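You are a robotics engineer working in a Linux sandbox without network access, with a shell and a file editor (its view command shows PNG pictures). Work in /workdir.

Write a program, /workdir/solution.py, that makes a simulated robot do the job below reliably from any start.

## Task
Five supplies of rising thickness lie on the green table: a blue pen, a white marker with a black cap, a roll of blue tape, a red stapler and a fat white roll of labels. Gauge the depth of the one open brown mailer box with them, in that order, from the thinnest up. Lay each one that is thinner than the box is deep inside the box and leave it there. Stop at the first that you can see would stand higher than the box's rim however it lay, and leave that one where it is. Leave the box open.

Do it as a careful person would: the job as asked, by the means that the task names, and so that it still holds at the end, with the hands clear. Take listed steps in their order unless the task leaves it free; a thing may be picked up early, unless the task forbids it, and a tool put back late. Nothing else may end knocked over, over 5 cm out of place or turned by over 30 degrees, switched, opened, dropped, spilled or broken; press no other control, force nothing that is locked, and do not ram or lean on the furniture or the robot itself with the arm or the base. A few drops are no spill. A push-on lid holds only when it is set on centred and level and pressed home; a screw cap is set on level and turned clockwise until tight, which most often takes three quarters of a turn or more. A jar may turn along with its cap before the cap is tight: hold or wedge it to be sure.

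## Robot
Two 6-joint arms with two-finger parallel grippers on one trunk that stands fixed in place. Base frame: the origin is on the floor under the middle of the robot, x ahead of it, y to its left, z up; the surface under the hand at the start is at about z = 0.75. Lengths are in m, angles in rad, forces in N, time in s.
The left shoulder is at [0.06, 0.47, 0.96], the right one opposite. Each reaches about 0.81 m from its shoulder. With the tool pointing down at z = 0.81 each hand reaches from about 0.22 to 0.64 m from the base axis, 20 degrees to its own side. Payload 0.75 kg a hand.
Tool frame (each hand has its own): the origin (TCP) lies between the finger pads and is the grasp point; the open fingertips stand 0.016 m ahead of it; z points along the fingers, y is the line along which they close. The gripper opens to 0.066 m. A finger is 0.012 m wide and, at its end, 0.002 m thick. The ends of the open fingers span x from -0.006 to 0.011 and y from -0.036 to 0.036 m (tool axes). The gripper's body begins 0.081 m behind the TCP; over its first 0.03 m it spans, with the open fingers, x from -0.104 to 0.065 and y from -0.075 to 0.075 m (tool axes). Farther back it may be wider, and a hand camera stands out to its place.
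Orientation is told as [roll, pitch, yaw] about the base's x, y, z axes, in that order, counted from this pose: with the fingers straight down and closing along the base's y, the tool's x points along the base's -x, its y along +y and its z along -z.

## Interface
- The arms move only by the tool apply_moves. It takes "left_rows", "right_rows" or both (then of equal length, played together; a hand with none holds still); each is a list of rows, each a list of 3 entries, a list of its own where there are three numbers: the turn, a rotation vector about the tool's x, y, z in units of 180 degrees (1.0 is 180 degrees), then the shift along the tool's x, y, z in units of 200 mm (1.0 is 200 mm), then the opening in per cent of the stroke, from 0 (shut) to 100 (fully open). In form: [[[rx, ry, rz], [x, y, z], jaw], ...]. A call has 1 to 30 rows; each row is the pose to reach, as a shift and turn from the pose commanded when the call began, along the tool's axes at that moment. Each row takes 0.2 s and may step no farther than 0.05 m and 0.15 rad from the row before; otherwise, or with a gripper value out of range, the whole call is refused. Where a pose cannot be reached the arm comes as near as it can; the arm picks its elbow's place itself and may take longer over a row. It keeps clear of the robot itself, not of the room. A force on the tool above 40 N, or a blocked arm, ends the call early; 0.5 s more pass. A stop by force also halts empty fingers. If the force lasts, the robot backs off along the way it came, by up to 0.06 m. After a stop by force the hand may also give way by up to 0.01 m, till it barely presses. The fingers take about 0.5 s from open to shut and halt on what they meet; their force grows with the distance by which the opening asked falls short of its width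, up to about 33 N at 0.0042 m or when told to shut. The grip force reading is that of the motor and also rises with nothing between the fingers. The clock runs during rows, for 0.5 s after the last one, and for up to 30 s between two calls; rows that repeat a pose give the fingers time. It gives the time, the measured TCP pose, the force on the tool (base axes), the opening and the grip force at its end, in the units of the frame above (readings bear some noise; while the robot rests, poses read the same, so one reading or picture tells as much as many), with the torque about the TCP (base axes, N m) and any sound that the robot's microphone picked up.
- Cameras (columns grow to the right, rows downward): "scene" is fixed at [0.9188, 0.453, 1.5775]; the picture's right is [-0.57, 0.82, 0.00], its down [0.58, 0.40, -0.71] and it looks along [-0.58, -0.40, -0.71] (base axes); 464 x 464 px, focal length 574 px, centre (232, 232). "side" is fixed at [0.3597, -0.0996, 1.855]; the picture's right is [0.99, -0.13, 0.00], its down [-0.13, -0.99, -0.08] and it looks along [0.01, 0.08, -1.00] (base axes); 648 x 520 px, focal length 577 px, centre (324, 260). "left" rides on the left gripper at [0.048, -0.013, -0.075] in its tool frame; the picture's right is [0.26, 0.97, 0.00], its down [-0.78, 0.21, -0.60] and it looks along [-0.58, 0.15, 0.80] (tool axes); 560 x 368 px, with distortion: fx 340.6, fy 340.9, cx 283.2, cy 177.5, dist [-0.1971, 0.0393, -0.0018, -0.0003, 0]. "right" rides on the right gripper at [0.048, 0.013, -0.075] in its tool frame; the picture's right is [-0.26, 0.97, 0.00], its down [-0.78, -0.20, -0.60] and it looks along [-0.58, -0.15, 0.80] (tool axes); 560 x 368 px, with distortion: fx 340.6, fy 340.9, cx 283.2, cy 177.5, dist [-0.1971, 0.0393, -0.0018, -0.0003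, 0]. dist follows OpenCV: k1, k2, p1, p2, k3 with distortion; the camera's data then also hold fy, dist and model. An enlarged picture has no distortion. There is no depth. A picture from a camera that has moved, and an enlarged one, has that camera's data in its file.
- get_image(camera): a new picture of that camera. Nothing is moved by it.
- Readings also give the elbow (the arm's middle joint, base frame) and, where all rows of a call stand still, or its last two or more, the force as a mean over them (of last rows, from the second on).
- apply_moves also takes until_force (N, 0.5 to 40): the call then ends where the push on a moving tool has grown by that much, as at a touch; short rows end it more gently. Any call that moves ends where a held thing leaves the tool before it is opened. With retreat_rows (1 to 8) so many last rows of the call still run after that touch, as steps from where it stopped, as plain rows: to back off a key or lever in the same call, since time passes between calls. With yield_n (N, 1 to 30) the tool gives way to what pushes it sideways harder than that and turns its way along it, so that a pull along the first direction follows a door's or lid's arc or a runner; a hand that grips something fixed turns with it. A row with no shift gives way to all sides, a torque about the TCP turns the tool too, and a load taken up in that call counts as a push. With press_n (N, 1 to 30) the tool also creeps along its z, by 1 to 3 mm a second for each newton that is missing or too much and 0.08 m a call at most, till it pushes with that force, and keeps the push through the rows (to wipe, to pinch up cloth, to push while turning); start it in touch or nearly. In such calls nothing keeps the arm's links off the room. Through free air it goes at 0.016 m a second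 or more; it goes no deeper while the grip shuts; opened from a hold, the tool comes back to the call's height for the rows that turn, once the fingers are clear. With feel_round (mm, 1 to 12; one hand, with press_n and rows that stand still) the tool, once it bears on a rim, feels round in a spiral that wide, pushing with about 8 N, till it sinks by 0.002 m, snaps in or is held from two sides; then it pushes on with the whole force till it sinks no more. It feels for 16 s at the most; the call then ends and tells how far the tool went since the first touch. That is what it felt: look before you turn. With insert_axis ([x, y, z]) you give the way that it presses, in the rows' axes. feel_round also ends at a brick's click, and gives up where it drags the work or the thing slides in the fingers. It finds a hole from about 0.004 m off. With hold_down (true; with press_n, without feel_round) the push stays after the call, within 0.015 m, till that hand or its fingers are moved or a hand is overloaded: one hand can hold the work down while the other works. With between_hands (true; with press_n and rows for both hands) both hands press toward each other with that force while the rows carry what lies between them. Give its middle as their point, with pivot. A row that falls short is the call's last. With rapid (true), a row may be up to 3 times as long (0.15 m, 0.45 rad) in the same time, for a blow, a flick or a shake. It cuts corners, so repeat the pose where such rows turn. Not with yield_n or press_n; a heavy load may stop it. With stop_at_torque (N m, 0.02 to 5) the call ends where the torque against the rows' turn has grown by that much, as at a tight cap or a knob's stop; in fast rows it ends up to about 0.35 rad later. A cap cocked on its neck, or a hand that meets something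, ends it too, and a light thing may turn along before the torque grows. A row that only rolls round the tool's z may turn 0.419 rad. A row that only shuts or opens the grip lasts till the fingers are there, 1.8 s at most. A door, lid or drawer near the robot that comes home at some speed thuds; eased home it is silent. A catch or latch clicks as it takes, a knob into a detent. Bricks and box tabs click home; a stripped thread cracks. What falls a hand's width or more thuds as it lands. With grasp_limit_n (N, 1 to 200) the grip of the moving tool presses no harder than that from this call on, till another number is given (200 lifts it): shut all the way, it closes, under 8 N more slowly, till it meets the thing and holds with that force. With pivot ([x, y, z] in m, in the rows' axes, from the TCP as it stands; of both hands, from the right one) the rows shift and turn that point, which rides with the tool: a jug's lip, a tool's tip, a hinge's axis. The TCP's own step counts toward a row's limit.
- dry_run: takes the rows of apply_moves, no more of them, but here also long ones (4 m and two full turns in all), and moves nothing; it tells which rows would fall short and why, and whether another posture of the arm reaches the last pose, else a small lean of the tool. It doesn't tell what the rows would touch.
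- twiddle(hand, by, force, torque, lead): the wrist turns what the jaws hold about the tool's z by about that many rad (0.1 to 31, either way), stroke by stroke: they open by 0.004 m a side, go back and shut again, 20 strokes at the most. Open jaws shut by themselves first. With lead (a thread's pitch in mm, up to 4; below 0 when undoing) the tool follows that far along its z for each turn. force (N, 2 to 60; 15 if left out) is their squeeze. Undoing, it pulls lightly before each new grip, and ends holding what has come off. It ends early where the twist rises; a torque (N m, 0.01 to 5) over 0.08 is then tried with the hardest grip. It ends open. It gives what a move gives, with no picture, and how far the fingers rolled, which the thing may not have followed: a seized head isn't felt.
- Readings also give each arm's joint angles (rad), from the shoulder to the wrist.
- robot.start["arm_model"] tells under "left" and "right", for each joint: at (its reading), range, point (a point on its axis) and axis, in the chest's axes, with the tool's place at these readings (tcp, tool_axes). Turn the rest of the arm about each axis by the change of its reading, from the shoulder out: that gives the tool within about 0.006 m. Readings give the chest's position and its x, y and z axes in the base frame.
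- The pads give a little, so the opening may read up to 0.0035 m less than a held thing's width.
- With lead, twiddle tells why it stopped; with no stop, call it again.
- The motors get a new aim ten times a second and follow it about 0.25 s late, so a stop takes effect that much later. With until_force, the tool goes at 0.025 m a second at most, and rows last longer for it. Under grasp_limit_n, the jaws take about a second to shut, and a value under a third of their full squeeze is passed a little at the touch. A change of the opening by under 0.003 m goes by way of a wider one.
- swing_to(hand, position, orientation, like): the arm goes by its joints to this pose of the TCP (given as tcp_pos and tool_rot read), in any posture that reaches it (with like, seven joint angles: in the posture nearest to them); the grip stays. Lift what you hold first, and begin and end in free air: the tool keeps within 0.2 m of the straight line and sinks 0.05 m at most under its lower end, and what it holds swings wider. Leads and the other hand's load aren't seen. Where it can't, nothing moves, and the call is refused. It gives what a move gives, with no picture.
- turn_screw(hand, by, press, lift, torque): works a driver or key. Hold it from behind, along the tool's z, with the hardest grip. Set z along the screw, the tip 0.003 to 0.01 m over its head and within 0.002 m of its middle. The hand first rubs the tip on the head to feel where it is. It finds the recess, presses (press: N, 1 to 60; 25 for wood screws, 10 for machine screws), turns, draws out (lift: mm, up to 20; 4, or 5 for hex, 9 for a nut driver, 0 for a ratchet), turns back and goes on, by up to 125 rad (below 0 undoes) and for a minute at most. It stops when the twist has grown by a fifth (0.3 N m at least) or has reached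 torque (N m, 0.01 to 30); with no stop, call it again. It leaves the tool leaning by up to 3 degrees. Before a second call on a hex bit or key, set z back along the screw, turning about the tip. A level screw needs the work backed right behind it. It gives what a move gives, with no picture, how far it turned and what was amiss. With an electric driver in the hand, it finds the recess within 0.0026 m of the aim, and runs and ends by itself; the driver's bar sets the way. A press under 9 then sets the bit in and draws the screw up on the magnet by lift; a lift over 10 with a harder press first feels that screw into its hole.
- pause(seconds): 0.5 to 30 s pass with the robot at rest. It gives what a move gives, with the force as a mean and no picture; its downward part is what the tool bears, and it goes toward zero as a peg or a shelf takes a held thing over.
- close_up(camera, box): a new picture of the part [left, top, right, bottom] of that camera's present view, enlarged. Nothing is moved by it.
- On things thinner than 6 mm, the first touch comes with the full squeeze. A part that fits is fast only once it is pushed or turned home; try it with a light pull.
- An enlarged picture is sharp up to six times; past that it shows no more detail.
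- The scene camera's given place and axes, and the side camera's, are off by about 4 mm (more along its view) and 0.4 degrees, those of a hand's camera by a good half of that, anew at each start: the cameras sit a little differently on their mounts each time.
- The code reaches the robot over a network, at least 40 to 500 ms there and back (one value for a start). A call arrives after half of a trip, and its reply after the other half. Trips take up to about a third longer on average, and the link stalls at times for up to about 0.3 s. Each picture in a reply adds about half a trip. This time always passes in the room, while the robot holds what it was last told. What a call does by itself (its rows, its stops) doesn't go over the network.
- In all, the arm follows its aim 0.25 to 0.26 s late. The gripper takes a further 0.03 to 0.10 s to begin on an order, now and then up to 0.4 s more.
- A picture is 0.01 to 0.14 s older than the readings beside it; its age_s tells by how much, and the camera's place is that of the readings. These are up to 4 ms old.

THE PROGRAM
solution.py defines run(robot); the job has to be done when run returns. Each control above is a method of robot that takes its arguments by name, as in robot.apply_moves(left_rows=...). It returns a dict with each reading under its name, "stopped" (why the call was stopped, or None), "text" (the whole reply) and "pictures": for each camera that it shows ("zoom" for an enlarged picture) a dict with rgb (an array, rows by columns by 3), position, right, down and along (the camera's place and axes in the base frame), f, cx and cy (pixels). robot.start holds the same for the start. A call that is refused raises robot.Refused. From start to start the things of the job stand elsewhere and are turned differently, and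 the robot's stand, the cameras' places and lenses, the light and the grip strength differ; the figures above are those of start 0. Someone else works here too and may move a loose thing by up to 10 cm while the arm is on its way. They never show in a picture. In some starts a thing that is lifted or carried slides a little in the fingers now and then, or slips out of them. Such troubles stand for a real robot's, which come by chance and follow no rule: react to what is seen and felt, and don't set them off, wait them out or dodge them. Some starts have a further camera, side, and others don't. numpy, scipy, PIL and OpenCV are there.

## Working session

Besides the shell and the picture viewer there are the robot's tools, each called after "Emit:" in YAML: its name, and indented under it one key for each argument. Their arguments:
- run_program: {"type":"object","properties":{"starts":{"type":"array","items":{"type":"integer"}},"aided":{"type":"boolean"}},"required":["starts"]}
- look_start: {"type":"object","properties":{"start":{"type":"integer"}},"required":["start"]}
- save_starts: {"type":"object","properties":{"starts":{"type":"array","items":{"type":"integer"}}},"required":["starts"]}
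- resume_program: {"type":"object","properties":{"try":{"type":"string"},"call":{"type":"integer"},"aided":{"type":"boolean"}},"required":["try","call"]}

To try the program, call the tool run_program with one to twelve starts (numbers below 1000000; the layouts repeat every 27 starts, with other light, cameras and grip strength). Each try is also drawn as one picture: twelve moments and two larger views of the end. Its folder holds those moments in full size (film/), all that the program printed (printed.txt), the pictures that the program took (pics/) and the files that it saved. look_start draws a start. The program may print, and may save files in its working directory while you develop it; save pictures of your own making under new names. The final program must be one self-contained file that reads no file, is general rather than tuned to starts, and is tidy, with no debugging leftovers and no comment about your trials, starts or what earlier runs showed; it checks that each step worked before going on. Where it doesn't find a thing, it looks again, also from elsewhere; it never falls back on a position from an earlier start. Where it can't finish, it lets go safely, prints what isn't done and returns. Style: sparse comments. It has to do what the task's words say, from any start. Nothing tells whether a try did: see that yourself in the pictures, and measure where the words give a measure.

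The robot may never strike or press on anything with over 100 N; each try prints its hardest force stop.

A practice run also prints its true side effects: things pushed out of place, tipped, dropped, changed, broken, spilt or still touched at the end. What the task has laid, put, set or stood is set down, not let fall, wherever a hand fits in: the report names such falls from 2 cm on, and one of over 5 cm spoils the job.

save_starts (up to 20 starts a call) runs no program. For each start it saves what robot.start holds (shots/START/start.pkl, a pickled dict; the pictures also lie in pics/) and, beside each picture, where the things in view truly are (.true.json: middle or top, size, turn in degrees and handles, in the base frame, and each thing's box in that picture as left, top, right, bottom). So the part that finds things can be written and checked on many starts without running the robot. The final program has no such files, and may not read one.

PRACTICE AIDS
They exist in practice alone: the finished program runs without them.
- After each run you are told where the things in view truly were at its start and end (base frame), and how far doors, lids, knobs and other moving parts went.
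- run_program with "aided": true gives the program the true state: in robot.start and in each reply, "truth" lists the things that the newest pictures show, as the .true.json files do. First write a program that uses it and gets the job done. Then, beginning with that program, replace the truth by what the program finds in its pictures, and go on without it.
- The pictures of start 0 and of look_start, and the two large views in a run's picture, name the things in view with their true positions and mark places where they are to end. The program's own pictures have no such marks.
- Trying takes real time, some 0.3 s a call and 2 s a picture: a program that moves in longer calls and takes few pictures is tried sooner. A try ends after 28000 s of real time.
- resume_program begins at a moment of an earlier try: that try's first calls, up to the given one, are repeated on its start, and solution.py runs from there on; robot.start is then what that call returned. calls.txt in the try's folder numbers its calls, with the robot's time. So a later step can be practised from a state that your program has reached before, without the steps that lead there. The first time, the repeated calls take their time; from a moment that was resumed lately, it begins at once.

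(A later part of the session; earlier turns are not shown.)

```bash
cd /workdir && cat src/a_kin.py src/b_world.py
```

```text
import math
from contextlib import suppress
from itertools import takewhile

import cv2
import numpy as np
from scipy import ndimage
from scipy.spatial.transform import Rotation

TABLE = 0.75
UP = np.array([0.0, 0.0, 1.0])
DOWN = np.diag([-1.0, 1.0, -1.0])


def turn(axis, angle):
    angle = np.asarray(angle, float)
    i, j = (axis + 1) % 3, (axis + 2) % 3
    R = np.zeros(angle.shape + (3, 3))
    R[..., axis, axis] = 1
    R[..., i, i] = R[..., j, j] = np.cos(angle)
    R[..., j, i] = np.sin(angle)
    R[..., i, j] = -R[..., j, i]
    return R


def rotvec(R):
    return Rotation.from_matrix(R).as_rotvec()


def rotmat(v):
    return Rotation.from_rotvec(v).as_matrix()


def wrap(angle, period=2 * math.pi):
    return (angle + period / 2) % period - period / 2


def norm(v):
    return np.linalg.norm(v, axis=-1)


def apply(R, v):
    return np.einsum("...ij,...j->...i", R, v)


# ---------------------------------------------------------------- arms

SIDE = {"left": 1, "right": -1}
OTHER = {"left": "right", "right": "left"}
UPPER, FORE, HAND, CRANK = 0.3058, 0.3, 0.1998, 0.196
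TIP, STROKE, PINCH = 0.016, 0.066, np.array([0.002, 0, 0.008])
FLANGE = np.array([[0.0, 0, 1], [0, 1, 0], [-1, 0, 0]])
Q_LOW = np.array([-2.2, -1.2, 0.38, -2.2, 0.3, -2.9])
Q_HIGH = np.array([2.2, 1.205, 2.75, 2.2, 2.05, 2.9])


def shoulder(hand):
    return np.array([0.06, 0.47 * SIDE[hand], 0.96])


def links(hand, q):
    """Origin and axes of the upper arm, forearm, wrist link and tool at joint angles q."""
    a, s, e, r, w, t = np.moveaxis(np.asarray(q, float), -1, 0)
    heading = turn(2, a)
    upper = heading @ turn(1, s + CRANK - math.pi / 2)
    elbow = shoulder(hand) + UPPER * upper[..., 0]
    fore = heading @ turn(1, s + e - math.pi / 2) @ turn(0, r)
    wrist = elbow + FORE * fore[..., 0]
    link = fore @ turn(1, w)
    return (elbow, upper), (wrist, fore), (wrist, link), (wrist + HAND * link[..., 0], link @ turn(0, t) @ FLANGE)


def forward(hand, q):
    return links(hand, q)[3]


def inverse(hand, p, R):
    """Elbow-up joint angles for a tool pose, and whether they are usable."""
    d = p - HAND * R[..., 2] - shoulder(hand)
    a = np.arctan2(d[..., 1], d[..., 0])
    length = norm(d)
    bend = np.arccos(np.clip((length ** 2 - UPPER ** 2 - FORE ** 2) / (2 * UPPER * FORE), -1, 1))
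    s = (np.arctan2(norm(d[..., :2]), d[..., 2]) - CRANK
         - np.arctan2(FORE * np.sin(bend), UPPER + FORE * np.cos(bend)))
    e = bend + CRANK
    M = np.swapaxes(turn(2, a) @ turn(1, s + e - math.pi / 2), -1, -2) @ R @ FLANGE.T
    q = np.stack([a, s, e, np.arctan2(M[..., 1, 0], -M[..., 2, 0]),
                  np.arccos(np.clip(M[..., 0, 0], -1, 1)),
                  np.arctan2(M[..., 0, 1], M[..., 0, 2])], -1)
    return q, np.all((q > Q_LOW) & (q < Q_HIGH), -1)


def tool_spheres(hand, gap):
    """Rows of x, y, z, radius in the tool frame; the fingers come first."""
    balls = []
    for s in (-1, 1):
        for x0, x1, z, r in ((-0.003, 0.008, 0.013, 0.003), (-0.006, 0.01, 0.001, 0.006),
                             (-0.01, 0.013, -0.015, 0.0095), (-0.014, 0.016, -0.036, 0.015),
                             (-0.006, 0.006, -0.06, 0.016)):
            balls += [(x, s * (gap / 2 + min(r, 0.015)), z, r) for x in (x0, x1)]
    for s in (-1, 1):
        for x, y in ((0.008, 0.064), (0.014, 0.04), (0.019, 0.014)):
            balls += [(k * x, s * y, -0.086, 0.016) for k in (-1, 1)]
        balls += [(-0.106, s * 0.008, -0.116, 0.021), (-0.086, s * 0.008, -0.129, 0.021)]
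    balls += [(0.055, -0.015 * SIDE[hand], -0.084, 0.013), (-0.05, 0, -0.128, 0.017), (0, 0, -0.114, 0.031)]
    return np.array(balls)


FINGERS = 20
LINK_SPHERES = (
    np.array([(0, 0, 0, 0.055), (-0.05, 0, 0, 0.05), (-0.11, 0, 0, 0.04), (-0.17, 0, 0, 0.04)]),
    np.array([(0, 0.015, 0, 0.021), (0, -0.015, 0, 0.021), (-0.005, 0, 0, 0.028), (-0.03, 0, 0, 0.028),
              (-0.058, 0, 0, 0.028), (-0.085, 0, 0, 0.028), (-0.064, -0.023, 0, 0.027),
              (-0.085, -0.023, 0, 0.027), (-0.115, 0, 0, 0.026), (-0.14, 0, 0, 0.026), (-0.165, 0, 0, 0.026),
              (-0.19, 0, 0, 0.026), (-0.215, 0, 0, 0.028), (-0.245, 0, 0, 0.04), (-0.27, 0, 0, 0.048)]),
    np.array([(0.025, 0.013, 0, 0.02), (0.025, -0.013, 0, 0.02), (0.052, 0.011, 0.002, 0.023),
              (0.052, -0.011, 0.002, 0.023), (0.048, 0, 0.02, 0.023)]))


def arm_spheres(hand, q, tool):
    frames = links(hand, q)[::-1]
    parts = (tool,) + LINK_SPHERES[::-1]
    centres = [p[:, None] + balls[:, :3] @ np.swapaxes(R, 1, 2) for (p, R), balls in zip(frames, parts)]
    return np.concatenate(centres, 1), np.concatenate([balls[:, 3] for balls in parts])


def joints_of(reading, hand):
    a, s, _, e, r, w, t = reading[hand + "_joint angles"]
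    k = -SIDE[hand]
    return np.array([k * a, s, e, k * r, w, k * t])


def pose_of(reading, hand):
    R = Rotation.from_euler("xyz", reading[hand + "_tool_rot"]).as_matrix() @ DOWN
    return np.array(reading[hand + "_tcp_pos"]), R


# ---------------------------------------------------------------- things

FLOOR, RIM = TABLE + 0.003, TABLE + 0.084
INNER = np.array([0.162, 0.1405])
HINGE = np.array([0.0, 0.151, TABLE + 0.082])
OPEN_LID, LID_MARGIN = math.radians(112), 0.014
ORDER = ("pen", "marker", "tape", "stapler", "labels")
SIZE = {"pen": (0.142, 0.011, 0.01), "marker": (0.135, 0.019, 0.018), "tape": (0.112, 0.112, 0.025),
        "stapler": (0.15, 0.038, 0.058), "labels": (0.09, 0.09, 0.106)}
BORE = {"tape": 0.038, "labels": 0.0}


def slab(P, low, high):
    gaps = [np.maximum(low[i] - P[..., i], P[..., i] - high[i]) for i in range(len(low))]
    outside = np.sqrt(sum(np.maximum(g, 0) ** 2 for g in gaps))
    return outside + np.minimum(np.maximum.reduce(gaps), 0)


def thing_distance(name, P):
    """Signed distance of points in the thing's frame, whose origin is under its middle."""
    length, width, height = SIZE[name]
    if name in BORE:
        flat = np.stack([np.hypot(P[..., 0], P[..., 1]), P[..., 2]], -1)
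        return slab(flat, (BORE[name] or -1, 0), (length / 2, height))
    return slab(P, (-length / 2, -width / 2, 0), (length / 2, width / 2, height))


def thing_spheres(name):
    length, width, height = SIZE[name]
    if name in BORE:
        r = height / 2
        return np.array([((length / 2 - r) * math.cos(a), (length / 2 - r) * math.sin(a), r, r)
                         for a in np.arange(14) * math.pi / 7])
    r = min(width, height) / 2
    return np.array([(x, 0, z, r) for z in sorted({r, height - r})
                     for x in np.linspace(r - length / 2, length / 2 - r, 7)])


def local(P, pose):
    return (P - pose[0]) @ pose[1]


def flat_pose(x, y, yaw, z=TABLE):
    return np.array([x, y, z]), turn(2, yaw)


def compose(a, b):
    return a[0] + apply(a[1], b[0]), a[1] @ b[1]


def invert(pose):
    R = np.swapaxes(pose[1], -1, -2)
    return -apply(R, pose[0]), R


def placed(balls, pose):
    return pose[0][..., None, :] + balls[:, :3] @ np.swapaxes(pose[1], -1, -2)


def lid_axes(angle):
    """Columns: along the hinge, up the lid, and out of its inner face."""
    return turn(0, math.pi - angle)


class Box:
    """The open mailer: x runs along the hinge and y toward it."""
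    STEP, CORNER, SHAPE = 0.005, np.array([0, -0.27, TABLE - 0.02]), (62, 142, 116)
    fields = {}

    def __init__(self, x, y, yaw, lid):
        self.state = np.array([x, y, yaw, lid])
        self.pose = flat_pose(x, y, yaw, 0.0)

    @staticmethod
    def body_distance(Q):
        return np.minimum.reduce([slab(Q, (0.162, -0.152, 0), (0.176, 0.151, RIM)),
                                  slab(Q, (-1, -0.146, 0), (0.176, -0.1405, RIM)),
                                  slab(Q, (-1, 0.1405, 0), (0.176, 0.151, RIM))])

    @staticmethod
    def lid_distance(Q, angle):
        L = (Q - HINGE) @ lid_axes(angle)
        return np.minimum.reduce([slab(L, (-1, 0, -0.003), (0.17, 0.302, 0.002)),
                                  slab(L, (-1, 0.302, -0.003), (0.18, 0.38, 0.002)),
                                  slab(L, (0.165, 0, 0), (0.17, 0.295, 0.068)),
                                  slab(L, (0.176, 0.302, 0), (0.18, 0.365, 0.07))])

    @classmethod
    def field(cls, degrees):
        """Distance to the box; the lid falls flat if it is nudged, so it counts as thicker than it is."""
        if degrees not in cls.fields:
            Q = np.stack(np.indices(cls.SHAPE, np.float32), -1) * cls.STEP + cls.CORNER
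            lid = cls.lid_distance(Q, math.radians(degrees)) - LID_MARGIN
            cls.fields[degrees] = np.minimum(cls.body_distance(Q), lid).astype(np.float32)
        return cls.fields[degrees]

    def distance(self, P):
        Q = local(P, self.pose)
        Q[..., 0] = abs(Q[..., 0])
        index = np.moveaxis((Q - self.CORNER) / self.STEP, -1, 0)
        return ndimage.map_coordinates(self.field(round(math.degrees(self.state[3]))), index,
                                       order=1, mode="nearest")

    def hides(self, P, eye):
        """Whether the box stands between the points and an eye."""
        Q, way = local(P, self.pose), (eye - P) @ self.pose[1]
        steps = np.arange(0.003, 0.55, 0.0035)[:, None]
        Q = np.float32(Q[..., None, :] + np.minimum(steps / norm(way)[..., None, None], 1) * way[..., None, :])
        Q[..., 0] = abs(Q[..., 0])
        return np.minimum(self.body_distance(Q), self.lid_distance(Q, self.state[3])).min(-1) < -0.0004

    def parts(self):
        """Corners of the body and of the lid with its flaps."""
        body = np.array([(x, y, z) for x in (-0.18, 0.18) for y in (-0.155, 0.155) for z in (TABLE, RIM)])
        lid = np.array([(x, y, z) for x in (-0.185, 0.185) for y in (0, 0.385) for z in (-0.005, 0.07)])
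        return placed(body, self.pose), placed(lid @ lid_axes(self.state[3]).T + HINGE, self.pose)

    def inset(self, P):
        """How far points are inside the walls, seen from above."""
        return np.min(INNER - abs(local(P, self.pose)[..., :2]), -1)


class World:
    """What the arms must keep clear of."""
    CELL, CORNER, SHAPE = 0.005, np.array([0.1, -0.8]), (180, 320)
    CELLS = np.dstack([np.stack(np.indices(SHAPE), -1) * CELL + CORNER, np.full(SHAPE, TABLE)])
    CLUTTER_HEIGHT = 0.085

    def __init__(self):
        self.box = self.reading = None
        self.things = {}
        self.clutter = self.bare = np.full(self.SHAPE, -1.0)
        self.arms = {}

    def lookup(self, grid, P):
        index = np.moveaxis((P[..., :2] - self.CORNER) / self.CELL, -1, 0)
        return ndimage.map_coordinates(grid, index, order=1, mode="nearest")

    def fixed_distance(self, P):
        return np.minimum(self.box.distance(P), slab(P, (-0.3, -0.6, 0), (0.18, 0.6, TABLE + 0.083)) + 0.003)

    def other_arm_distance(self, hand, P):
        balls = self.arms[OTHER[hand]]
        gaps = (P * P).sum(-1)[..., None] - 2 * P @ balls[:, :3].T + (balls[:, :3] ** 2).sum(1)
        return (np.sqrt(abs(gaps)) - balls[:, 3]).min(-1)

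    def loose_distance(self, P, skip=()):
        d = np.full(P.shape[:-1], 0.2)
        for name, pose in self.things.items():
            if name not in skip:
                d = np.minimum(d, thing_distance(name, local(P, pose)))
        beside, height = self.lookup(self.clutter, P), P[..., 2] - TABLE
        mound = np.maximum.reduce([beside, 0.7 * (beside + height - 0.035), height - self.CLUTTER_HEIGHT])
        return np.minimum(d, mound)

    def set_arm(self, hand, q):
        (elbow, _), (wrist, _), _, (p, R) = links(hand, q)
        balls = [(*(p + R @ c), r) for c, r in (((0, 0, -0.03), 0.06), ((0, 0, -0.1), 0.085),
                                                ((-0.09, 0, -0.12), 0.045))]
        balls += [(*c, 0.055) for c in np.linspace(wrist, elbow, 4)]
        balls += [(*shoulder(hand), 0.1), (*(shoulder(hand) + elbow) / 2, 0.07)]
        self.arms[hand] = np.array(balls)


# ---------------------------------------------------------------- paths

LEVER = np.array([0.5, 0.5, 0.35, 0.2, 0.22, 0.12])
BRACKET = np.array([[-0.106, 0, -0.116], [-0.086, 0, -0.129]])


def self_clearance(hand, q):
    """Gap between the gripper's bracket and the forearm, and between the hand and its own base."""
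    _, (wrist, fore), _, (p, R) = links(hand, q)
    P = (p[:, None] + BRACKET @ np.swapaxes(R, 1, 2) - wrist[:, None]) @ fore
    bracket = slab(P, (-0.3, -0.045, -0.022), (0, 0.022, 0.022)).min(1) - 0.01
    body = p - 0.1 * R[..., 2]
    return np.minimum(bracket, norm((body - shoulder(hand))[:, :2]) - 0.17)


class Space:
    """Clearance of one arm, with what it carries, as a function of its joint angles."""

    def __init__(self, world, hand, gap=STROKE, load=None):
        self.world, self.hand = world, hand
        self.tool = tool_spheres(hand, gap)
        self.skip, self.up, self.dangle = (), None, 0
        if load:
            name, held = load
            balls = thing_spheres(name)
            self.tool = np.vstack([self.tool, np.c_[placed(balls, held), balls[:, 3]]])
            self.skip, self.up = (name,), held[1][:, 2]
            self.dangle = 0.05 if name in BORE else norm(placed(balls, held) - PINCH).max() + balls[0, 3]

    def swing_gaps(self, q):
        """Gaps to what the load would meet if it swung down in the fingers."""
        if not self.dangle:
            return np.ones((len(q), 1))
        p, R = forward(self.hand, q)
        level = np.cross(R[..., 1], UP)[:, None] * np.array([0, 0, -0.7, 0.7])[:, None]
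        C = (p + R @ PINCH)[:, None] + self.dangle * (level - np.outer([0.5, 1, 0.7, 0.7], UP))
        C[..., 2] = np.maximum(C[..., 2], FLOOR)
        return np.minimum(self.world.fixed_distance(C), self.world.loose_distance(C, self.skip) + 0.02)

    def gaps(self, q):
        """Gaps to the fixed obstacles, to the table and what lies on it, to the arm itself, and for a swing."""
        C, r = arm_spheres(self.hand, q, self.tool)
        n = len(self.tool)
        fixed = np.minimum(self.world.fixed_distance(C), self.world.other_arm_distance(self.hand, C))
        loose = np.minimum(self.world.loose_distance(C[:, :n], self.skip), C[:, :n, 2] - FLOOR)
        own = np.c_[self_clearance(self.hand, q) + 0.015, 0.2 * (q[:, 2] - Q_LOW[2]) + 0.005]
        return fixed - r, loose + 0.008 - r[:n], own, self.swing_gaps(q) + 0.012

    def clearances(self, q):
        return np.stack([gaps.min(1) for gaps in self.gaps(q)], 1)

    def strain(self, q):
        *gaps, swing = self.gaps(q)
        gaps = np.hstack(gaps + [0.02 + 0.5 * swing])
        cost = (np.maximum(0.05 - gaps, 0) ** 3).sum(1) * 600 + np.maximum(0.03 - gaps.min(1), 0) ** 2 * 600
        R = forward(self.hand, q)[1]
        up = -R[:, 2, 2] if self.up is None else R[:, 2] @ self.up
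        return cost + (1 - up) ** 2 * (0.02 if self.up is None else 0.15)


def resample(path, step=None, count=None):
    along = np.r_[0, np.cumsum(norm(np.diff(path, axis=0) * LEVER) + 1e-9)]
    at = np.linspace(0, along[-1], count or int(along[-1] / step) + 2)
    return np.stack([np.interp(at, along, path[:, j]) for j in range(6)], 1)


def connect(slack, start, goal, rng, tries=900):
    """Two random trees grown toward each other; None if they do not meet."""
    def grow(tree, target, reach):
        nodes, parents = tree
        i = int(np.argmin(norm((np.array(nodes) - target) * LEVER)))
        line = resample(np.array([nodes[i], target]), 0.012)[1:]
        part = line[:reach]
        blocked = np.flatnonzero(slack(part) < 0)
        n = blocked[0] if len(blocked) else len(part)
        for k in sorted({*range(3, n, 4), n - 1} - {-1}):
            nodes.append(line[k])
            parents.append(i)
            i = len(nodes) - 1
        return n > 0, n == len(line)

    def branch(tree):
        i, out = len(tree[0]) - 1, []
        while i >= 0:
            out.append(tree[0][i])
            i = tree[1][i]
        return out

    trees = ([start], [-1]), ([goal], [-1])
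    if grow(trees[0], goal, 999)[1]:
        return np.array([start, goal])
    for k in range(tries):
        a, b = trees[k % 2], trees[1 - k % 2]
        seed = a[0][rng.integers(len(a[0]))]
        target = np.clip(seed + rng.normal(size=6) * rng.choice([0.02, 0.06, 0.15]) / LEVER, Q_LOW, Q_HIGH)
        if grow(a, target, 16)[0] and grow(b, a[0][-1], 999)[1]:
            return np.array(branch(trees[0])[::-1] + branch(trees[1]))
    return None


def ease(space, path, slack):
    """Shorten a path and push it away from obstacles."""
    def merit(q):
        return space.strain(q).mean() + 0.02 * len(q) * ((np.diff(q, axis=0) * LEVER) ** 2).sum()

    path = resample(path, 0.012)
    for rounds in range(3):
        q = resample(path, count=int(np.clip(len(resample(path, 0.018)), 6, 60)))
        n = len(q) - 2
        smooth = np.linalg.inv(2.2 * np.eye(n) - np.eye(n, k=1) - np.eye(n, k=-1))
        value, step = merit(q), 0.02
        for _ in range(22):
            probes = q[1:-1] + np.r_[np.zeros((1, 6)), np.diag(0.001 / LEVER)][:, None]
            costs = space.strain(probes.reshape(-1, 6)).reshape(7, n)
            slope = (costs[1:] - costs[0]).T / 0.001 / len(q) - 0.04 * len(q) * np.diff(q, 2, axis=0) * LEVER
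            way = smooth @ slope
            way /= norm(way).max() + 1e-12
            while step > 3e-4:
                trial = q.copy()
                trial[1:-1] = np.clip(q[1:-1] - step * way / LEVER, Q_LOW, Q_HIGH)
                new = merit(trial)
                if new < value and slack(resample(trial, 0.01)).min() > -0.002:
                    q, value, step, path = trial, new, min(step * 1.6, 0.05), trial
                    break
                step /= 2
            else:
                break
    return path, value


def route(space, start, goal, rng):
    """A joint path that keeps the widest berth it can; only near its ends may it be as tight as they are."""
    ends = np.array([start, goal])
    at_ends = space.clearances(ends) - 0.003

    def slack(q):
        away = norm((q[:, None] - ends) * LEVER)[..., None]
        return (space.clearances(q) - np.minimum((at_ends + 0.2 * away).min(1), berth)).min(1)

    for near, swing in ((0.022, 0.022), (0.012, 0.015), (0.012, -1), (0.004, -1), (-0.004, -1)):
        berth, found = np.array([near, near, near, swing]), []
        for _ in range(3):
            path = connect(slack, start, goal, rng)
            if path is None:
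                break
            found.append(ease(space, path, slack))
            if len(path) == 2:
                break
        if found:
            return min(found, key=lambda f: f[1])[0]
    return None
```

```bash
cd /workdir && cat src/c_plan.py
```

```text
# ---------------------------------------------------------------- grasps and places

# A carry is one row of numbers: which hand, how it grips, and how the thing lies when let go.
WHICH, RELAY, FLIP, LEVEL, ALONG, LEAN, ROUND, TILT, AT_X, AT_Y, YAW, SLOPE, ROLL = range(13)
SPAN = {"pen": (1, 1, 1, 0, 0.05, 0.8, 0, 0.2, 0.16, 0.14, 3.2, 0.8, 1.1),
        "marker": (1, 1, 1, 0, 0.045, 0.8, 0, 0.25, 0.16, 0.14, 3.2, 0.8, 1.1),
        "tape": (1, 1, 1, 1, 0, 0.65, 3.2, 0.2, 0.16, 0.14, 3.2, 0.7, 0.6),
        "stapler": (1, 1, 1, 1, 0.035, 0.8, 0, 0.15, 0.16, 0.14, 3.2, 0.6, 0.1)}
TIP_HEIGHT = {"pen": (0, 0), "marker": (0, 0), "tape": (0, 0.006), "stapler": (0, 0.024)}
WIDTH = {"pen": 0.01, "marker": 0.018, "tape": 0.018, "stapler": 0.038}
OPEN = {"pen": 0.046, "marker": 0.054, "tape": 0.054, "stapler": STROKE}
LET_GO = 0.018
RELAY_COST = 1.2
SIGHTLINE = np.array([-0.46, 0, 0.88])


def hand_of(carry):
    return "left" if carry[WHICH] > 0 else "right"


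def tip_height(name, X):
    return np.where(X[..., LEVEL] > 0, *TIP_HEIGHT[name][::-1])


def grip_pose(name, X):
    """The tool's pose in the frame of the thing that it holds."""
    lean, height = X[..., LEAN], tip_height(name, X)
    R = turn(1, lean) @ DOWN @ turn(2, math.pi * (X[..., FLIP] > 0))
    tip = np.stack([X[..., ALONG], 0 * lean, height + 0.007 * abs(np.sin(lean))], -1)
    if name == "tape":
        tip[..., 1] = (SIZE[name][0] / 2 + BORE[name]) / 2
        tip[..., 0] = -np.tan(lean) * (SIZE[name][2] - height) / 2
    return tip - TIP * R[..., 2], R


def pick_pose(name, X, pose):
    if name in BORE:
        pose = pose[0], turn(2, X[..., ROUND])
    p, R = grip_pose(name, X)
    tip, R = p + TIP * R[..., 2], turn(0, X[..., TILT]) @ R
    return compose(pose, (tip + abs(X[..., TILT, None]) * OPEN[name] / 2 * UP - TIP * R[..., 2], R))


def laying(name, X, site):
    """The tool's and the thing's pose at release, with its low end down, and the pose in which it settles."""
    length, width, height = SIZE[name]
    R = site[1] @ turn(2, X[..., YAW]) @ turn(0, X[..., ROLL]) @ turn(1, X[..., SLOPE])
    uphill = -R[..., 2] * (1, 1, 0) if name in BORE else R[..., 0] * R[..., 2:, 0] * (1, 1, 0)
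    uphill /= norm(uphill)[..., None] + 1e-9
    sine = norm(R[..., 2, :2]) if name in BORE else abs(R[..., 2, 0])
    cosine = np.sqrt(1 - sine ** 2)
    under = length / 2 * sine + height / 2 * cosine
    p, G = compose((-R[..., 2] * height / 2, R), grip_pose(name, X))
    corners = np.array([(x, y * (WIDTH[name] + LET_GO) / 2, TIP) for x in (-0.006, 0.008) for y in (-1, 1)])
    rise = np.maximum(under, -placed(corners, (p, G))[..., 2].min(-1))
    foot = site[0] + (X[..., [AT_X, AT_Y, AT_Y]] @ (site[1] * (1, 1, 0)).T - p + 0.05 * G[..., 2]) * (1, 1, 0)
    middle = foot + rise[..., None] * UP
    rest = (foot + uphill * (length / 2 * (1 - cosine) + height / 2 * sine)[..., None] * 0.8,
            turn(2, np.arctan2(R[..., 1, 0], R[..., 0, 0])))
    return (middle + p, G), (middle - R[..., 2] * height / 2, R), rest, rise - height / 2


def worry(gap, wanted):
    t = np.maximum(1 - gap / wanted, 0)
    return 8 * np.minimum(t, 1) ** 3 + 24 * np.maximum(t - 1, 0)


def overlap(name, gap):
    """Cost of a thing coming to lie near others in the box; only the stapler would tip over on them."""
    return worry(gap, 0.035) if name == "stapler" else 0.15 * worry(np.maximum(gap, -0.005), 0.03)


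def crowding(first, first_rest, second, second_rest, second_tool):
    """Cost of a thing lying in the way of a later thing or of the hand that brings it."""
    def gap(balls, pose):
        C = (placed(balls, pose) - first_rest[0][..., None, :]) @ first_rest[1]
        return (thing_distance(first, C) - balls[:, 3]).min(-1)

    return (overlap(second, gap(thing_spheres(second), second_rest))
            + worry(gap(tool_spheres("left", WIDTH[second] + LET_GO), second_tool), 0.022))


class Planner:
    """Chooses hand, grip and place for each thing by a stochastic search."""

    def __init__(self, world, rng):
        self.world, self.rng = world, rng
        self.plans, self.values, self.failures = {}, {}, []

    def posture_cost(self, name, X, pose, gap, floor):
        cost = np.zeros(len(X))
        for hand, sign in SIDE.items():
            mine = (X[:, WHICH] > 0) == (sign > 0)
            if not mine.any():
                continue
            p, R = pose[0][mine], pose[1][mine]
            q, _ = inverse(hand, p, R)
            margin = np.minimum(q - Q_LOW, Q_HIGH - q)
            beyond = norm(p - HAND * R[..., 2] - shoulder(hand)) - (UPPER + FORE)
            tool = tool_spheres(hand, gap)
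            C, r = arm_spheres(hand, q, tool)
            n = len(tool)
            fixed = np.minimum((self.world.fixed_distance(C) - r).min(1),
                               (self.world.box.distance(C[:, :n] + 0.035 * UP) - r[:n]).min(1))
            cost[mine] = (worry(fixed, 0.04) + worry(self_clearance(hand, q), 0.01)
                          + 0.5 * worry(np.delete(margin, 2, 1).min(1), 0.15) + worry(Q_HIGH[2] + 0.1 - q[:, 2], 0.1)
                          + worry(margin[:, 2] - 0.02, 0.22) + 300 * np.maximum(beyond, 0)
                          + worry((self.world.loose_distance(C[:, :n], (name,)) - r[:n]).min(1), 0.022)
                          + worry((C[:, FINGERS:, 2] - r[FINGERS:]).min(1) - floor, 0.025))
        for p, R in self.failures:
            cost += 1.5 * np.exp(-(norm(pose[0] - p) / 0.04) ** 2 - 3 * ((pose[1] - R) ** 2).sum((1, 2)))
        return cost

    def grip_cost(self, name, X):
        body = np.vstack([tool_spheres(hand, 0)[FINGERS:] for hand in SIDE])
        p, R = grip_pose(name, X)
        C = placed(body, (p, R))
        lever = X[:, ALONG] / (0.025 if name == "stapler" else 0.045)
        return (worry((thing_distance(name, C) - body[:, 3]).min(1), 0.012) + lever ** 2 + 0.4 * X[:, LEAN] ** 2
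                + 0.5 * worry((C[..., 2] - body[:, 3]).min(1), 0.025) + 0.4 * (X[:, LEVEL] > 0)
                + 0.15 * worry(-R[:, 2] @ SIGHTLINE, 0.6))

    def pick_cost(self, name, X, pose):
        return self.posture_cost(name, X, pick_pose(name, X, pose), OPEN[name], TABLE) + 5 * abs(X[:, TILT])

    def lay_cost(self, name, X, site):
        tool, pose, rest, sink = laying(name, X, site)
        balls = thing_spheres(name)
        C, r = np.hstack([placed(balls, pose), placed(balls, rest)]), np.tile(balls[:, 3], 2)
        gap = (self.world.loose_distance(C, (name,)) - r).min(1)
        return (self.posture_cost(name, X, tool, WIDTH[name] + LET_GO, site[0][2])
                + (overlap(name, gap) if site[0][2] > TABLE else worry(gap, 0.03))
                + worry((self.world.box.distance(C) - r).min(1), 0.028)
                + np.interp(sink, (0, 0.014, 0.044, 0.14), (0, 0.6, 3.6, 50)) + 0.2 * X[:, ROLL] ** 2), tool, rest

    def site(self):
        p, R = self.world.box.pose
        return p + FLOOR * UP, R

    def carry_cost(self, name, X, others):
        cost, tool, rest = self.lay_cost(name, X, self.site())
        balls = thing_spheres(name)
        cost += worry((self.world.box.inset(placed(balls, rest)) - balls[:, 3]).min(1), 0.015)
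        for other, (other_tool, _, other_rest, _) in others.items():
            pair = (name, rest, other, other_rest, other_tool), (other, other_rest, name, rest, tool)
            cost += crowding(*pair[ORDER.index(other) < ORDER.index(name)])
        direct = X[:, RELAY] < 0
        cost[X[:, RELAY] > 0] += RELAY_COST
        if direct.any():
            cost[direct] += self.pick_cost(name, X[direct], self.world.things[name])
        return cost + self.grip_cost(name, X)

    def minimise(self, cost, span, known=None, held=None):
        """Random starts, thinned out while each is refined by an evolution strategy; a held grip is kept."""
        if held is not None:
            grip = np.where(np.arange(len(span)) < AT_X, held, 0)
            X, value = self.minimise(lambda X: cost(X + grip), span * (np.arange(len(span)) >= AT_X), held - grip)
            return X + grip, value
        X = self.rng.uniform(-span, span, (6000, len(span)))
        X[:, [TILT, SLOPE, ROLL]] *= self.rng.uniform(size=(len(X), 3))
        f = np.concatenate([cost(part) for part in np.split(X, 6)])
        group = (X[:, :LEVEL] > 0) @ 2 ** np.arange(LEVEL)
        kinds = np.unique(group)
        X = X[np.concatenate([np.argsort(f + 1e9 * (group != k))[:48 // len(kinds)] for k in kinds])]
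        if known is not None:
            X = np.vstack([X, known, known])
            X[-2:, RELAY] = span[RELAY], -span[RELAY]
        scale = span * (np.arange(len(span)) >= ALONG)
        scale[[ROUND, YAW]] *= 0.5
        limit = np.where(np.isin(np.arange(len(span)), (ROUND, YAW)), np.inf, span)
        weights = np.log(5.5 / np.arange(1, 6))
        weights /= weights.sum()
        best, value = X.copy(), cost(X)
        spread = np.tile(np.eye(len(span)) * 0.17 ** 2, (len(X), 1, 1))
        for keep, rounds in ((len(X), 12), (20, 14), (6, 24)):
            order = np.argsort(value)[:keep]
            X, best, value, spread = X[order], best[order], value[order], spread[order]
            each = np.arange(len(X))
            for _ in range(rounds):
                steps = self.rng.normal(size=(len(X), 18, len(span))) @ np.swapaxes(np.linalg.cholesky(spread), 1, 2)
                Y = np.clip(X[:, None] + steps * scale, -limit, limit)
                f = cost(Y.reshape(-1, len(span))).reshape(Y.shape[:2])
                top = np.argsort(f, 1)[:, :5]
                better = f[each, top[:, 0]] < value
                best[better], value[better] = Y[each, top[:, 0]][better], f[each, top[:, 0]][better]
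                steps = steps[each[:, None], top]
                X = weights @ Y[each[:, None], top]
                spread = 0.75 * spread + 0.25 * np.swapaxes(steps, 1, 2) * weights @ steps
        return best[value.argmin()], value.min()

    def into_box(self, name, names, held=None):
        others = {n: laying(n, self.plans[n], self.site()) for n in names if n != name and n in self.plans}
        self.plans[name], value = self.minimise(lambda X: self.carry_cost(name, X, others),
                                                np.array(SPAN[name], float), self.plans.get(name), held)
        DEBUG("   plan", name, np.round(self.plans[name], 3), round(value, 2))
        return self.plans[name], value

    def onto_table(self, name, onward=None, held=None):
        """A carry to a bare part of the table, from where the onward carry can take the thing."""
        site = flat_pose(0.36, 0, 0)
        span = np.array(SPAN[name], float)
        span[[RELAY, AT_X, AT_Y, SLOPE, ROLL]] = 0, 0.2, 0.42, 0, 0
        balls = thing_spheres(name)

        def cost(X):
            total, _, rest = self.lay_cost(name, X, site)
            total += worry((self.world.lookup(self.world.bare, placed(balls, rest)) - balls[:, 3]).min(1), 0.03)
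            if held is None:
                total += self.grip_cost(name, X) + self.pick_cost(name, X, self.world.things[name])
            if onward is not None:
                Y, taken = np.tile(onward, (len(X), 1)), []
                Y[:, TILT] = 0
                for around in np.arange(6) * math.pi / 3 if name in BORE else [0]:
                    Y[:, ROUND] = around
                    taken.append(self.pick_cost(name, Y, rest))
                total += 1.5 * np.min(taken, 0)
            return total

        X, value = self.minimise(cost, span, held=held)
        DEBUG("   relay", name, np.round(X, 3), round(value, 2))
        return X, site

    def plan(self, names):
        """The next carry of the first of these things, chosen so that room is left for the others."""
        fresh = any(name not in self.plans for name in names)
        for name in names[::-1] * (2 if fresh else 1):
            X, self.values[name] = self.into_box(name, names)
        return self.onto_table(names[0], X) if X[RELAY] > 0 else (X, self.site())

    def replan(self, names, held):
        """Another way for a held thing: into the box if its grip suits that, else back to the table."""
        before = self.plans[names[0]]
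        X, value = self.into_box(names[0], names, held)
        if value < max(4, self.values[names[0]] + 2):
            return X, self.site()
        self.plans[names[0]] = before
        return self.onto_table(names[0], before, held)

    def lookout(self, target):
        """A hand and a free pose from which its camera sees the target."""
        options = []
        for hand in SIDE:
            yaw, lean, roll, far = self.rng.uniform((-3.2, -0.9, -0.5, 0.14), (3.2, 0.9, 0.5, 0.3), (1500, 4)).T
            R = turn(2, yaw) @ turn(1, lean) @ turn(0, roll) @ DOWN
            sightline = R @ (SIGHTLINE + (0, 0.125 * SIDE[hand], 0))
            p = target - sightline * far[:, None]
            q, ok = inverse(hand, p, R)
            hidden = self.world.box.hides(target + 0 * p, p - 0.1 * sightline)
            cost = (Space(self.world, hand).strain(q) + 100 * ~ok + 5 * hidden + 2 * sightline[:, 2] - 3 * far
                    + 0.1 * abs(q[:, 5]))
            options.append((cost.min(), hand, p[cost.argmin()], R[cost.argmin()]))
        return min(options, key=lambda option: option[0])[1:]
```

```bash
cd /workdir && cat src/e_arm.py
```

```text
# ---------------------------------------------------------------- motion

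class Trouble(Exception):
    """A step did not go as planned; the job looks again and retries."""


class Change(Trouble):
    """Something is no longer where it was; the pose that was tried is not to blame."""


class Missing(Trouble):
    """A thing is nowhere to be seen."""


STRETCHED = 1.0
WEIGHT = {"tape": 0.7, "stapler": 2.3}


def strokes(path, way, paces):
    """Joint goals along a path, each with the way its joints last turned and its pace, in separate strokes.

    On a stretched arm, friction reads as enough force to halt it if shoulder and elbow turn opposite ways.
    There they take turns instead, in short strokes up and down during which both push the same way.
    """
    goal, parts = path[0], [[]]
    for k, (q, pace) in enumerate(zip(path[1:], paces), 2):
        turned = np.clip(way + (q - goal) / 0.003, -1, 1)
        if q[2] < STRETCHED:
            down = 1 if way[1] > 0 else -1
            due = down * (q - goal)[1:3] * (0.7, 0.4)
            if due.min() < -(0.0003 if due.max() <= 0 else 0.003 if down > 0 or k == len(path) else 0.011):
                down = -down
            turned[1:3] = down
            if (way[1:3] != down).any():
                parts.append([(goal, np.r_[way[0], down, down, way[3:]], 0.022)])
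            q = np.r_[q[0], down * np.maximum(down * q[1:3], down * goal[1:3]), q[3:]]
        goal, way = q, turned
        parts[-1].append((goal, way, pace))
    return [[np.array(column) for column in zip(*part)] for part in parts if part]


def spaced(hand, start, aims, paces):
    """Tool poses for rows that lead from a pose through these joint aims, each within its pace."""
    aims = np.vstack([inverse(hand, *start)[0], aims])
    P, R = forward(hand, np.concatenate([np.linspace(a, b, 9)[1:] for a, b in zip(aims, aims[1:])]))
    shifts = norm(np.diff(P, axis=0, prepend=start[0][None]))
    turns = norm(rotvec(np.swapaxes(np.concatenate([start[1][None], R[:-1]]), 1, 2) @ R))
    pace = np.repeat(paces, 8)
    rows = np.cumsum(np.maximum(shifts / pace, turns / np.minimum(5 * pace, 0.12)))
    picks = np.searchsorted(rows, np.linspace(0, rows[-1], int(rows[-1]) + 2)[1:-1]).tolist() + [-1]
    return [(P[k], R[k]) for k in picks]


class Arm:
    def __init__(self, robot, world, hand, rng):
        self.robot, self.world, self.hand, self.rng = robot, world, hand, rng
        self.jaw, self.load = STROKE, None
        self.take(robot.start)
        self.aim, self.goal, self.way = None, self.q, np.zeros(6)

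    def take(self, reading):
        self.reading = self.world.reading = reading
        self.q = joints_of(reading, self.hand)
        self.pose = pose_of(reading, self.hand)
        self.width = reading[self.hand + "_gripper_width"]
        self.world.set_arm(self.hand, self.q)

    def lead(self, q, way):
        """How far each joint's aim must lie past its goal to overcome weight and friction."""
        reach = UPPER * np.sin(q[:, 1] + CRANK) + FORE * np.sin(q[:, 1] + q[:, 2])
        weight = WEIGHT.get(self.load and self.load[0], 0)
        friction = np.tile([0.003, 0.004, 0.008, 0.005, 0.005, 0.006], (len(q), 1))
        friction[:, 1] += (0.035 + 0.003 * weight) * reach
        sag = np.outer(0.006 + (0.035 + 0.009 * weight) * reach, np.eye(6)[1]) + (0.01 + 0.002 * weight) * np.eye(6)[2]
        return way * friction - sag

    def sync(self):
        """Makes the commanded pose known by commanding one in which the arm stays as it is."""
        self.goal, self.way = self.q, np.zeros(6)
        p, R = forward(self.hand, self.q + self.lead(self.q[None], 0)[0])
        try:
            self.take(self.robot.swing_to(hand=self.hand, position=p.tolist(),
                                          orientation=Rotation.from_matrix(R @ DOWN).as_euler("xyz").tolist(),
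                                          like=self.reading[self.hand + "_joint angles"]))
            self.aim = self.pose if self.reading["stopped"] else (p, R)
        except self.robot.Refused:
            self.aim = self.pose

    def send(self, poses):
        """Plays absolute poses as rows."""
        while poses:
            p0, R0 = self.aim
            rows = []
            for p, R in poses[:30]:
                spin = rotvec(R0.T @ R)
                if norm(spin) > 2.6:
                    break
                rows.append([(spin / math.pi).tolist(), ((p - p0) @ R0 / 0.2).tolist(), 100 * self.jaw / STROKE])
            try:
                self.take(self.robot.apply_moves(**{self.hand + "_rows": rows}))
                stopped = self.reading["stopped"] or "out of reach" in self.reading["text"] and "a pose is out of reach"
            except self.robot.Refused as refusal:
                stopped = refusal
            if stopped:
                DEBUG("STOP", self.reading["text"])
                self.sync()
                raise (Change if "left the tool" in str(stopped) else Trouble)(f"the {self.hand} arm halted ({stopped})")
            self.aim, poses = poses[len(rows) - 1], poses[len(rows):]

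    def play(self, path, pace):
        """Follows a joint path; pace is the longest step of a row at each of its points."""
        if self.aim is None:
            self.sync()
        poses = [self.aim]
        for goals, ways, paces in strokes(np.vstack([self.goal, path]), self.way, np.broadcast_to(pace, len(path))):
            poses += spaced(self.hand, poses[-1], goals + self.lead(goals, ways), paces)
            self.goal, self.way = goals[-1], ways[-1]
        self.send(poses[1:])

    def space(self):
        return Space(self.world, self.hand, max(self.width, self.jaw), self.load)

    def go(self, p, R):
        space = self.space()
        q, reachable = inverse(self.hand, p, R)
        path = route(space, self.goal, np.clip(q, Q_LOW, Q_HIGH), self.rng)
        if path is None:
            raise Trouble(f"there is no free path for the {self.hand} arm")
        path = resample(path, 0.003)
        room = ndimage.minimum_filter1d(space.clearances(path)[:, :3].min(1), 15)
        DEBUG("go", self.hand, "room", (space.clearances(path).min(0) * 1000).round(), "ends", (space.clearances(path[[0, -1]])[:, 0] * 1000).round(), "len", len(path) * 3, reachable)
        self.play(path, np.clip(room * 0.7, 0.01, 0.036))

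    def line(self, p, R):
        p0, R0 = forward(self.hand, self.goal)
        spin = rotvec(R0.T @ R)
        t = np.linspace(0, 1, int(max(norm(p - p0) / 0.003, norm(spin) / 0.02)) + 2)[1:, None]
        path, _ = inverse(self.hand, p0 + t * (p - p0), R0 @ rotmat(t * spin))
        if norm(forward(self.hand, path[-1])[0] - p) > 0.005 or abs(path - path.clip(Q_LOW, Q_HIGH)).max() > 0.05:
            raise Trouble(f"the place is out of the {self.hand} arm's reach")
        self.play(path, 0.012)

    def above(self, p, R, height):
        """The best place over a pose to come down from or to rise to, with the fingers sliding in their own plane."""
        space, flat = self.space(), UP - R[:, 1] * R[2, 1]
        options = []
        for way in (flat, UP, flat - R[:, 2], -R[:, 2], flat - 3 * R[:, 2]):
            for part in (1, 0.7, 0.4):
                target = p + way / max(way[2], 0.3) * height * part
                q, ok = inverse(self.hand, np.linspace(p, target, 6)[1:], np.tile(R, (5, 1, 1)))
                options.append((space.strain(q).mean() + 2 * (1 - part) + 1e3 * (not ok.all()), target))
        return min(options, key=lambda option: option[0])[1]

    def rise(self, height):
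        p, R = forward(self.hand, self.goal)
        self.line(self.above(p, R, height), R)

    def unswing(self, p, R, swing, floor):
        """Comes down to a pose on an arc round the low end of a swung thing, which the floor turns back."""
        name, held = self.load
        balls = thing_spheres(name)
        spokes = (placed(balls, held) - PINCH) @ turn(1, -np.linspace(swing, 0, 30)) @ R.T
        end = spokes[:, spokes[0, :, 2].argmin()]
        heights = np.maximum(floor + balls[0, 3] - 0.004 - spokes[..., 2].min(1) - (p + R @ PINCH)[2], 0.014)
        space = Space(self.world, self.hand, self.width)
        for share in (1, 0.75, 0.5):
            arc = p + np.c_[share * (end[-1] - end)[:, :2], heights]
            arc = np.vstack([np.linspace(arc[0] + 0.02 * UP, arc[0], 6, endpoint=False), arc])
            path, ok = inverse(self.hand, arc, np.tile(R, (len(arc), 1, 1)))
            room = space.clearances(path)[:, 0]
            DEBUG("   unswing", share, ok.all(), room.min())
            if ok.all() and room.min() > min(room[-1] - 0.005, 0.01):
                self.go(arc[0], R)
                return self.play(path, 0.006)
        raise Trouble(f"the {name} has swung in the fingers")

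    def lower(self, p, R, beyond, back_off=0.0):
        """Steps down to a pose, or this far beyond it, until a touch; returns how far above the pose it got."""
        outward = p - HAND * R[:, 2] - shoulder(self.hand)
        slant = max(0.05 - outward[2] / norm(outward), 0) * (self.goal[2] < STRETCHED)
        up, heights, pushes = UP + slant * outward / norm(outward), [], []
        for step in range(14):
            aim = 0.014 - 0.003 * step
            self.line(p + aim * up, R)
            heights.append(self.pose[0][2] - p[2])
            pushes.append(self.reading[self.hand + "_contact_force"][2])
            DEBUG("   lower", round(aim * 1000), "pos", np.round((self.pose[0] - p) * 1000, 1), self.reading[self.hand + "_contact_force"])
            touched = (step > 1 and heights[-3] - heights[-1] < 0.001 or heights[-1] > aim + 0.013
                       or pushes[-1] > min(np.median(pushes[:3]) + 7, 15))
            if touched or heights[-1] < 0.0015 - beyond:
                break
        self.goal, self.way = self.q, np.zeros(6)
        if back_off and (touched or heights[-1] > aim + 0.005):
            self.line(self.pose[0] + back_off * up, self.pose[1])
        else:
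            self.send(spaced(self.hand, self.aim, self.q + self.lead(self.q[None], 0), 0.03))
        DEBUG("   relaxed", np.round((self.pose[0] - p) * 1000, 1), self.reading[self.hand + "_contact_force"])
        return heights[-1]

    def grip(self, opening):
        self.jaw = opening
        self.send([self.aim] * 3)

    def park(self):
        side = SIDE[self.hand]
        rest = np.array([0.05, 0.2 * side, 0.97]), turn(2, -side * math.pi / 2) @ DOWN
        if abs(self.q - inverse(self.hand, *rest)[0]).max() > 0.1:
            self.go(*rest)
```

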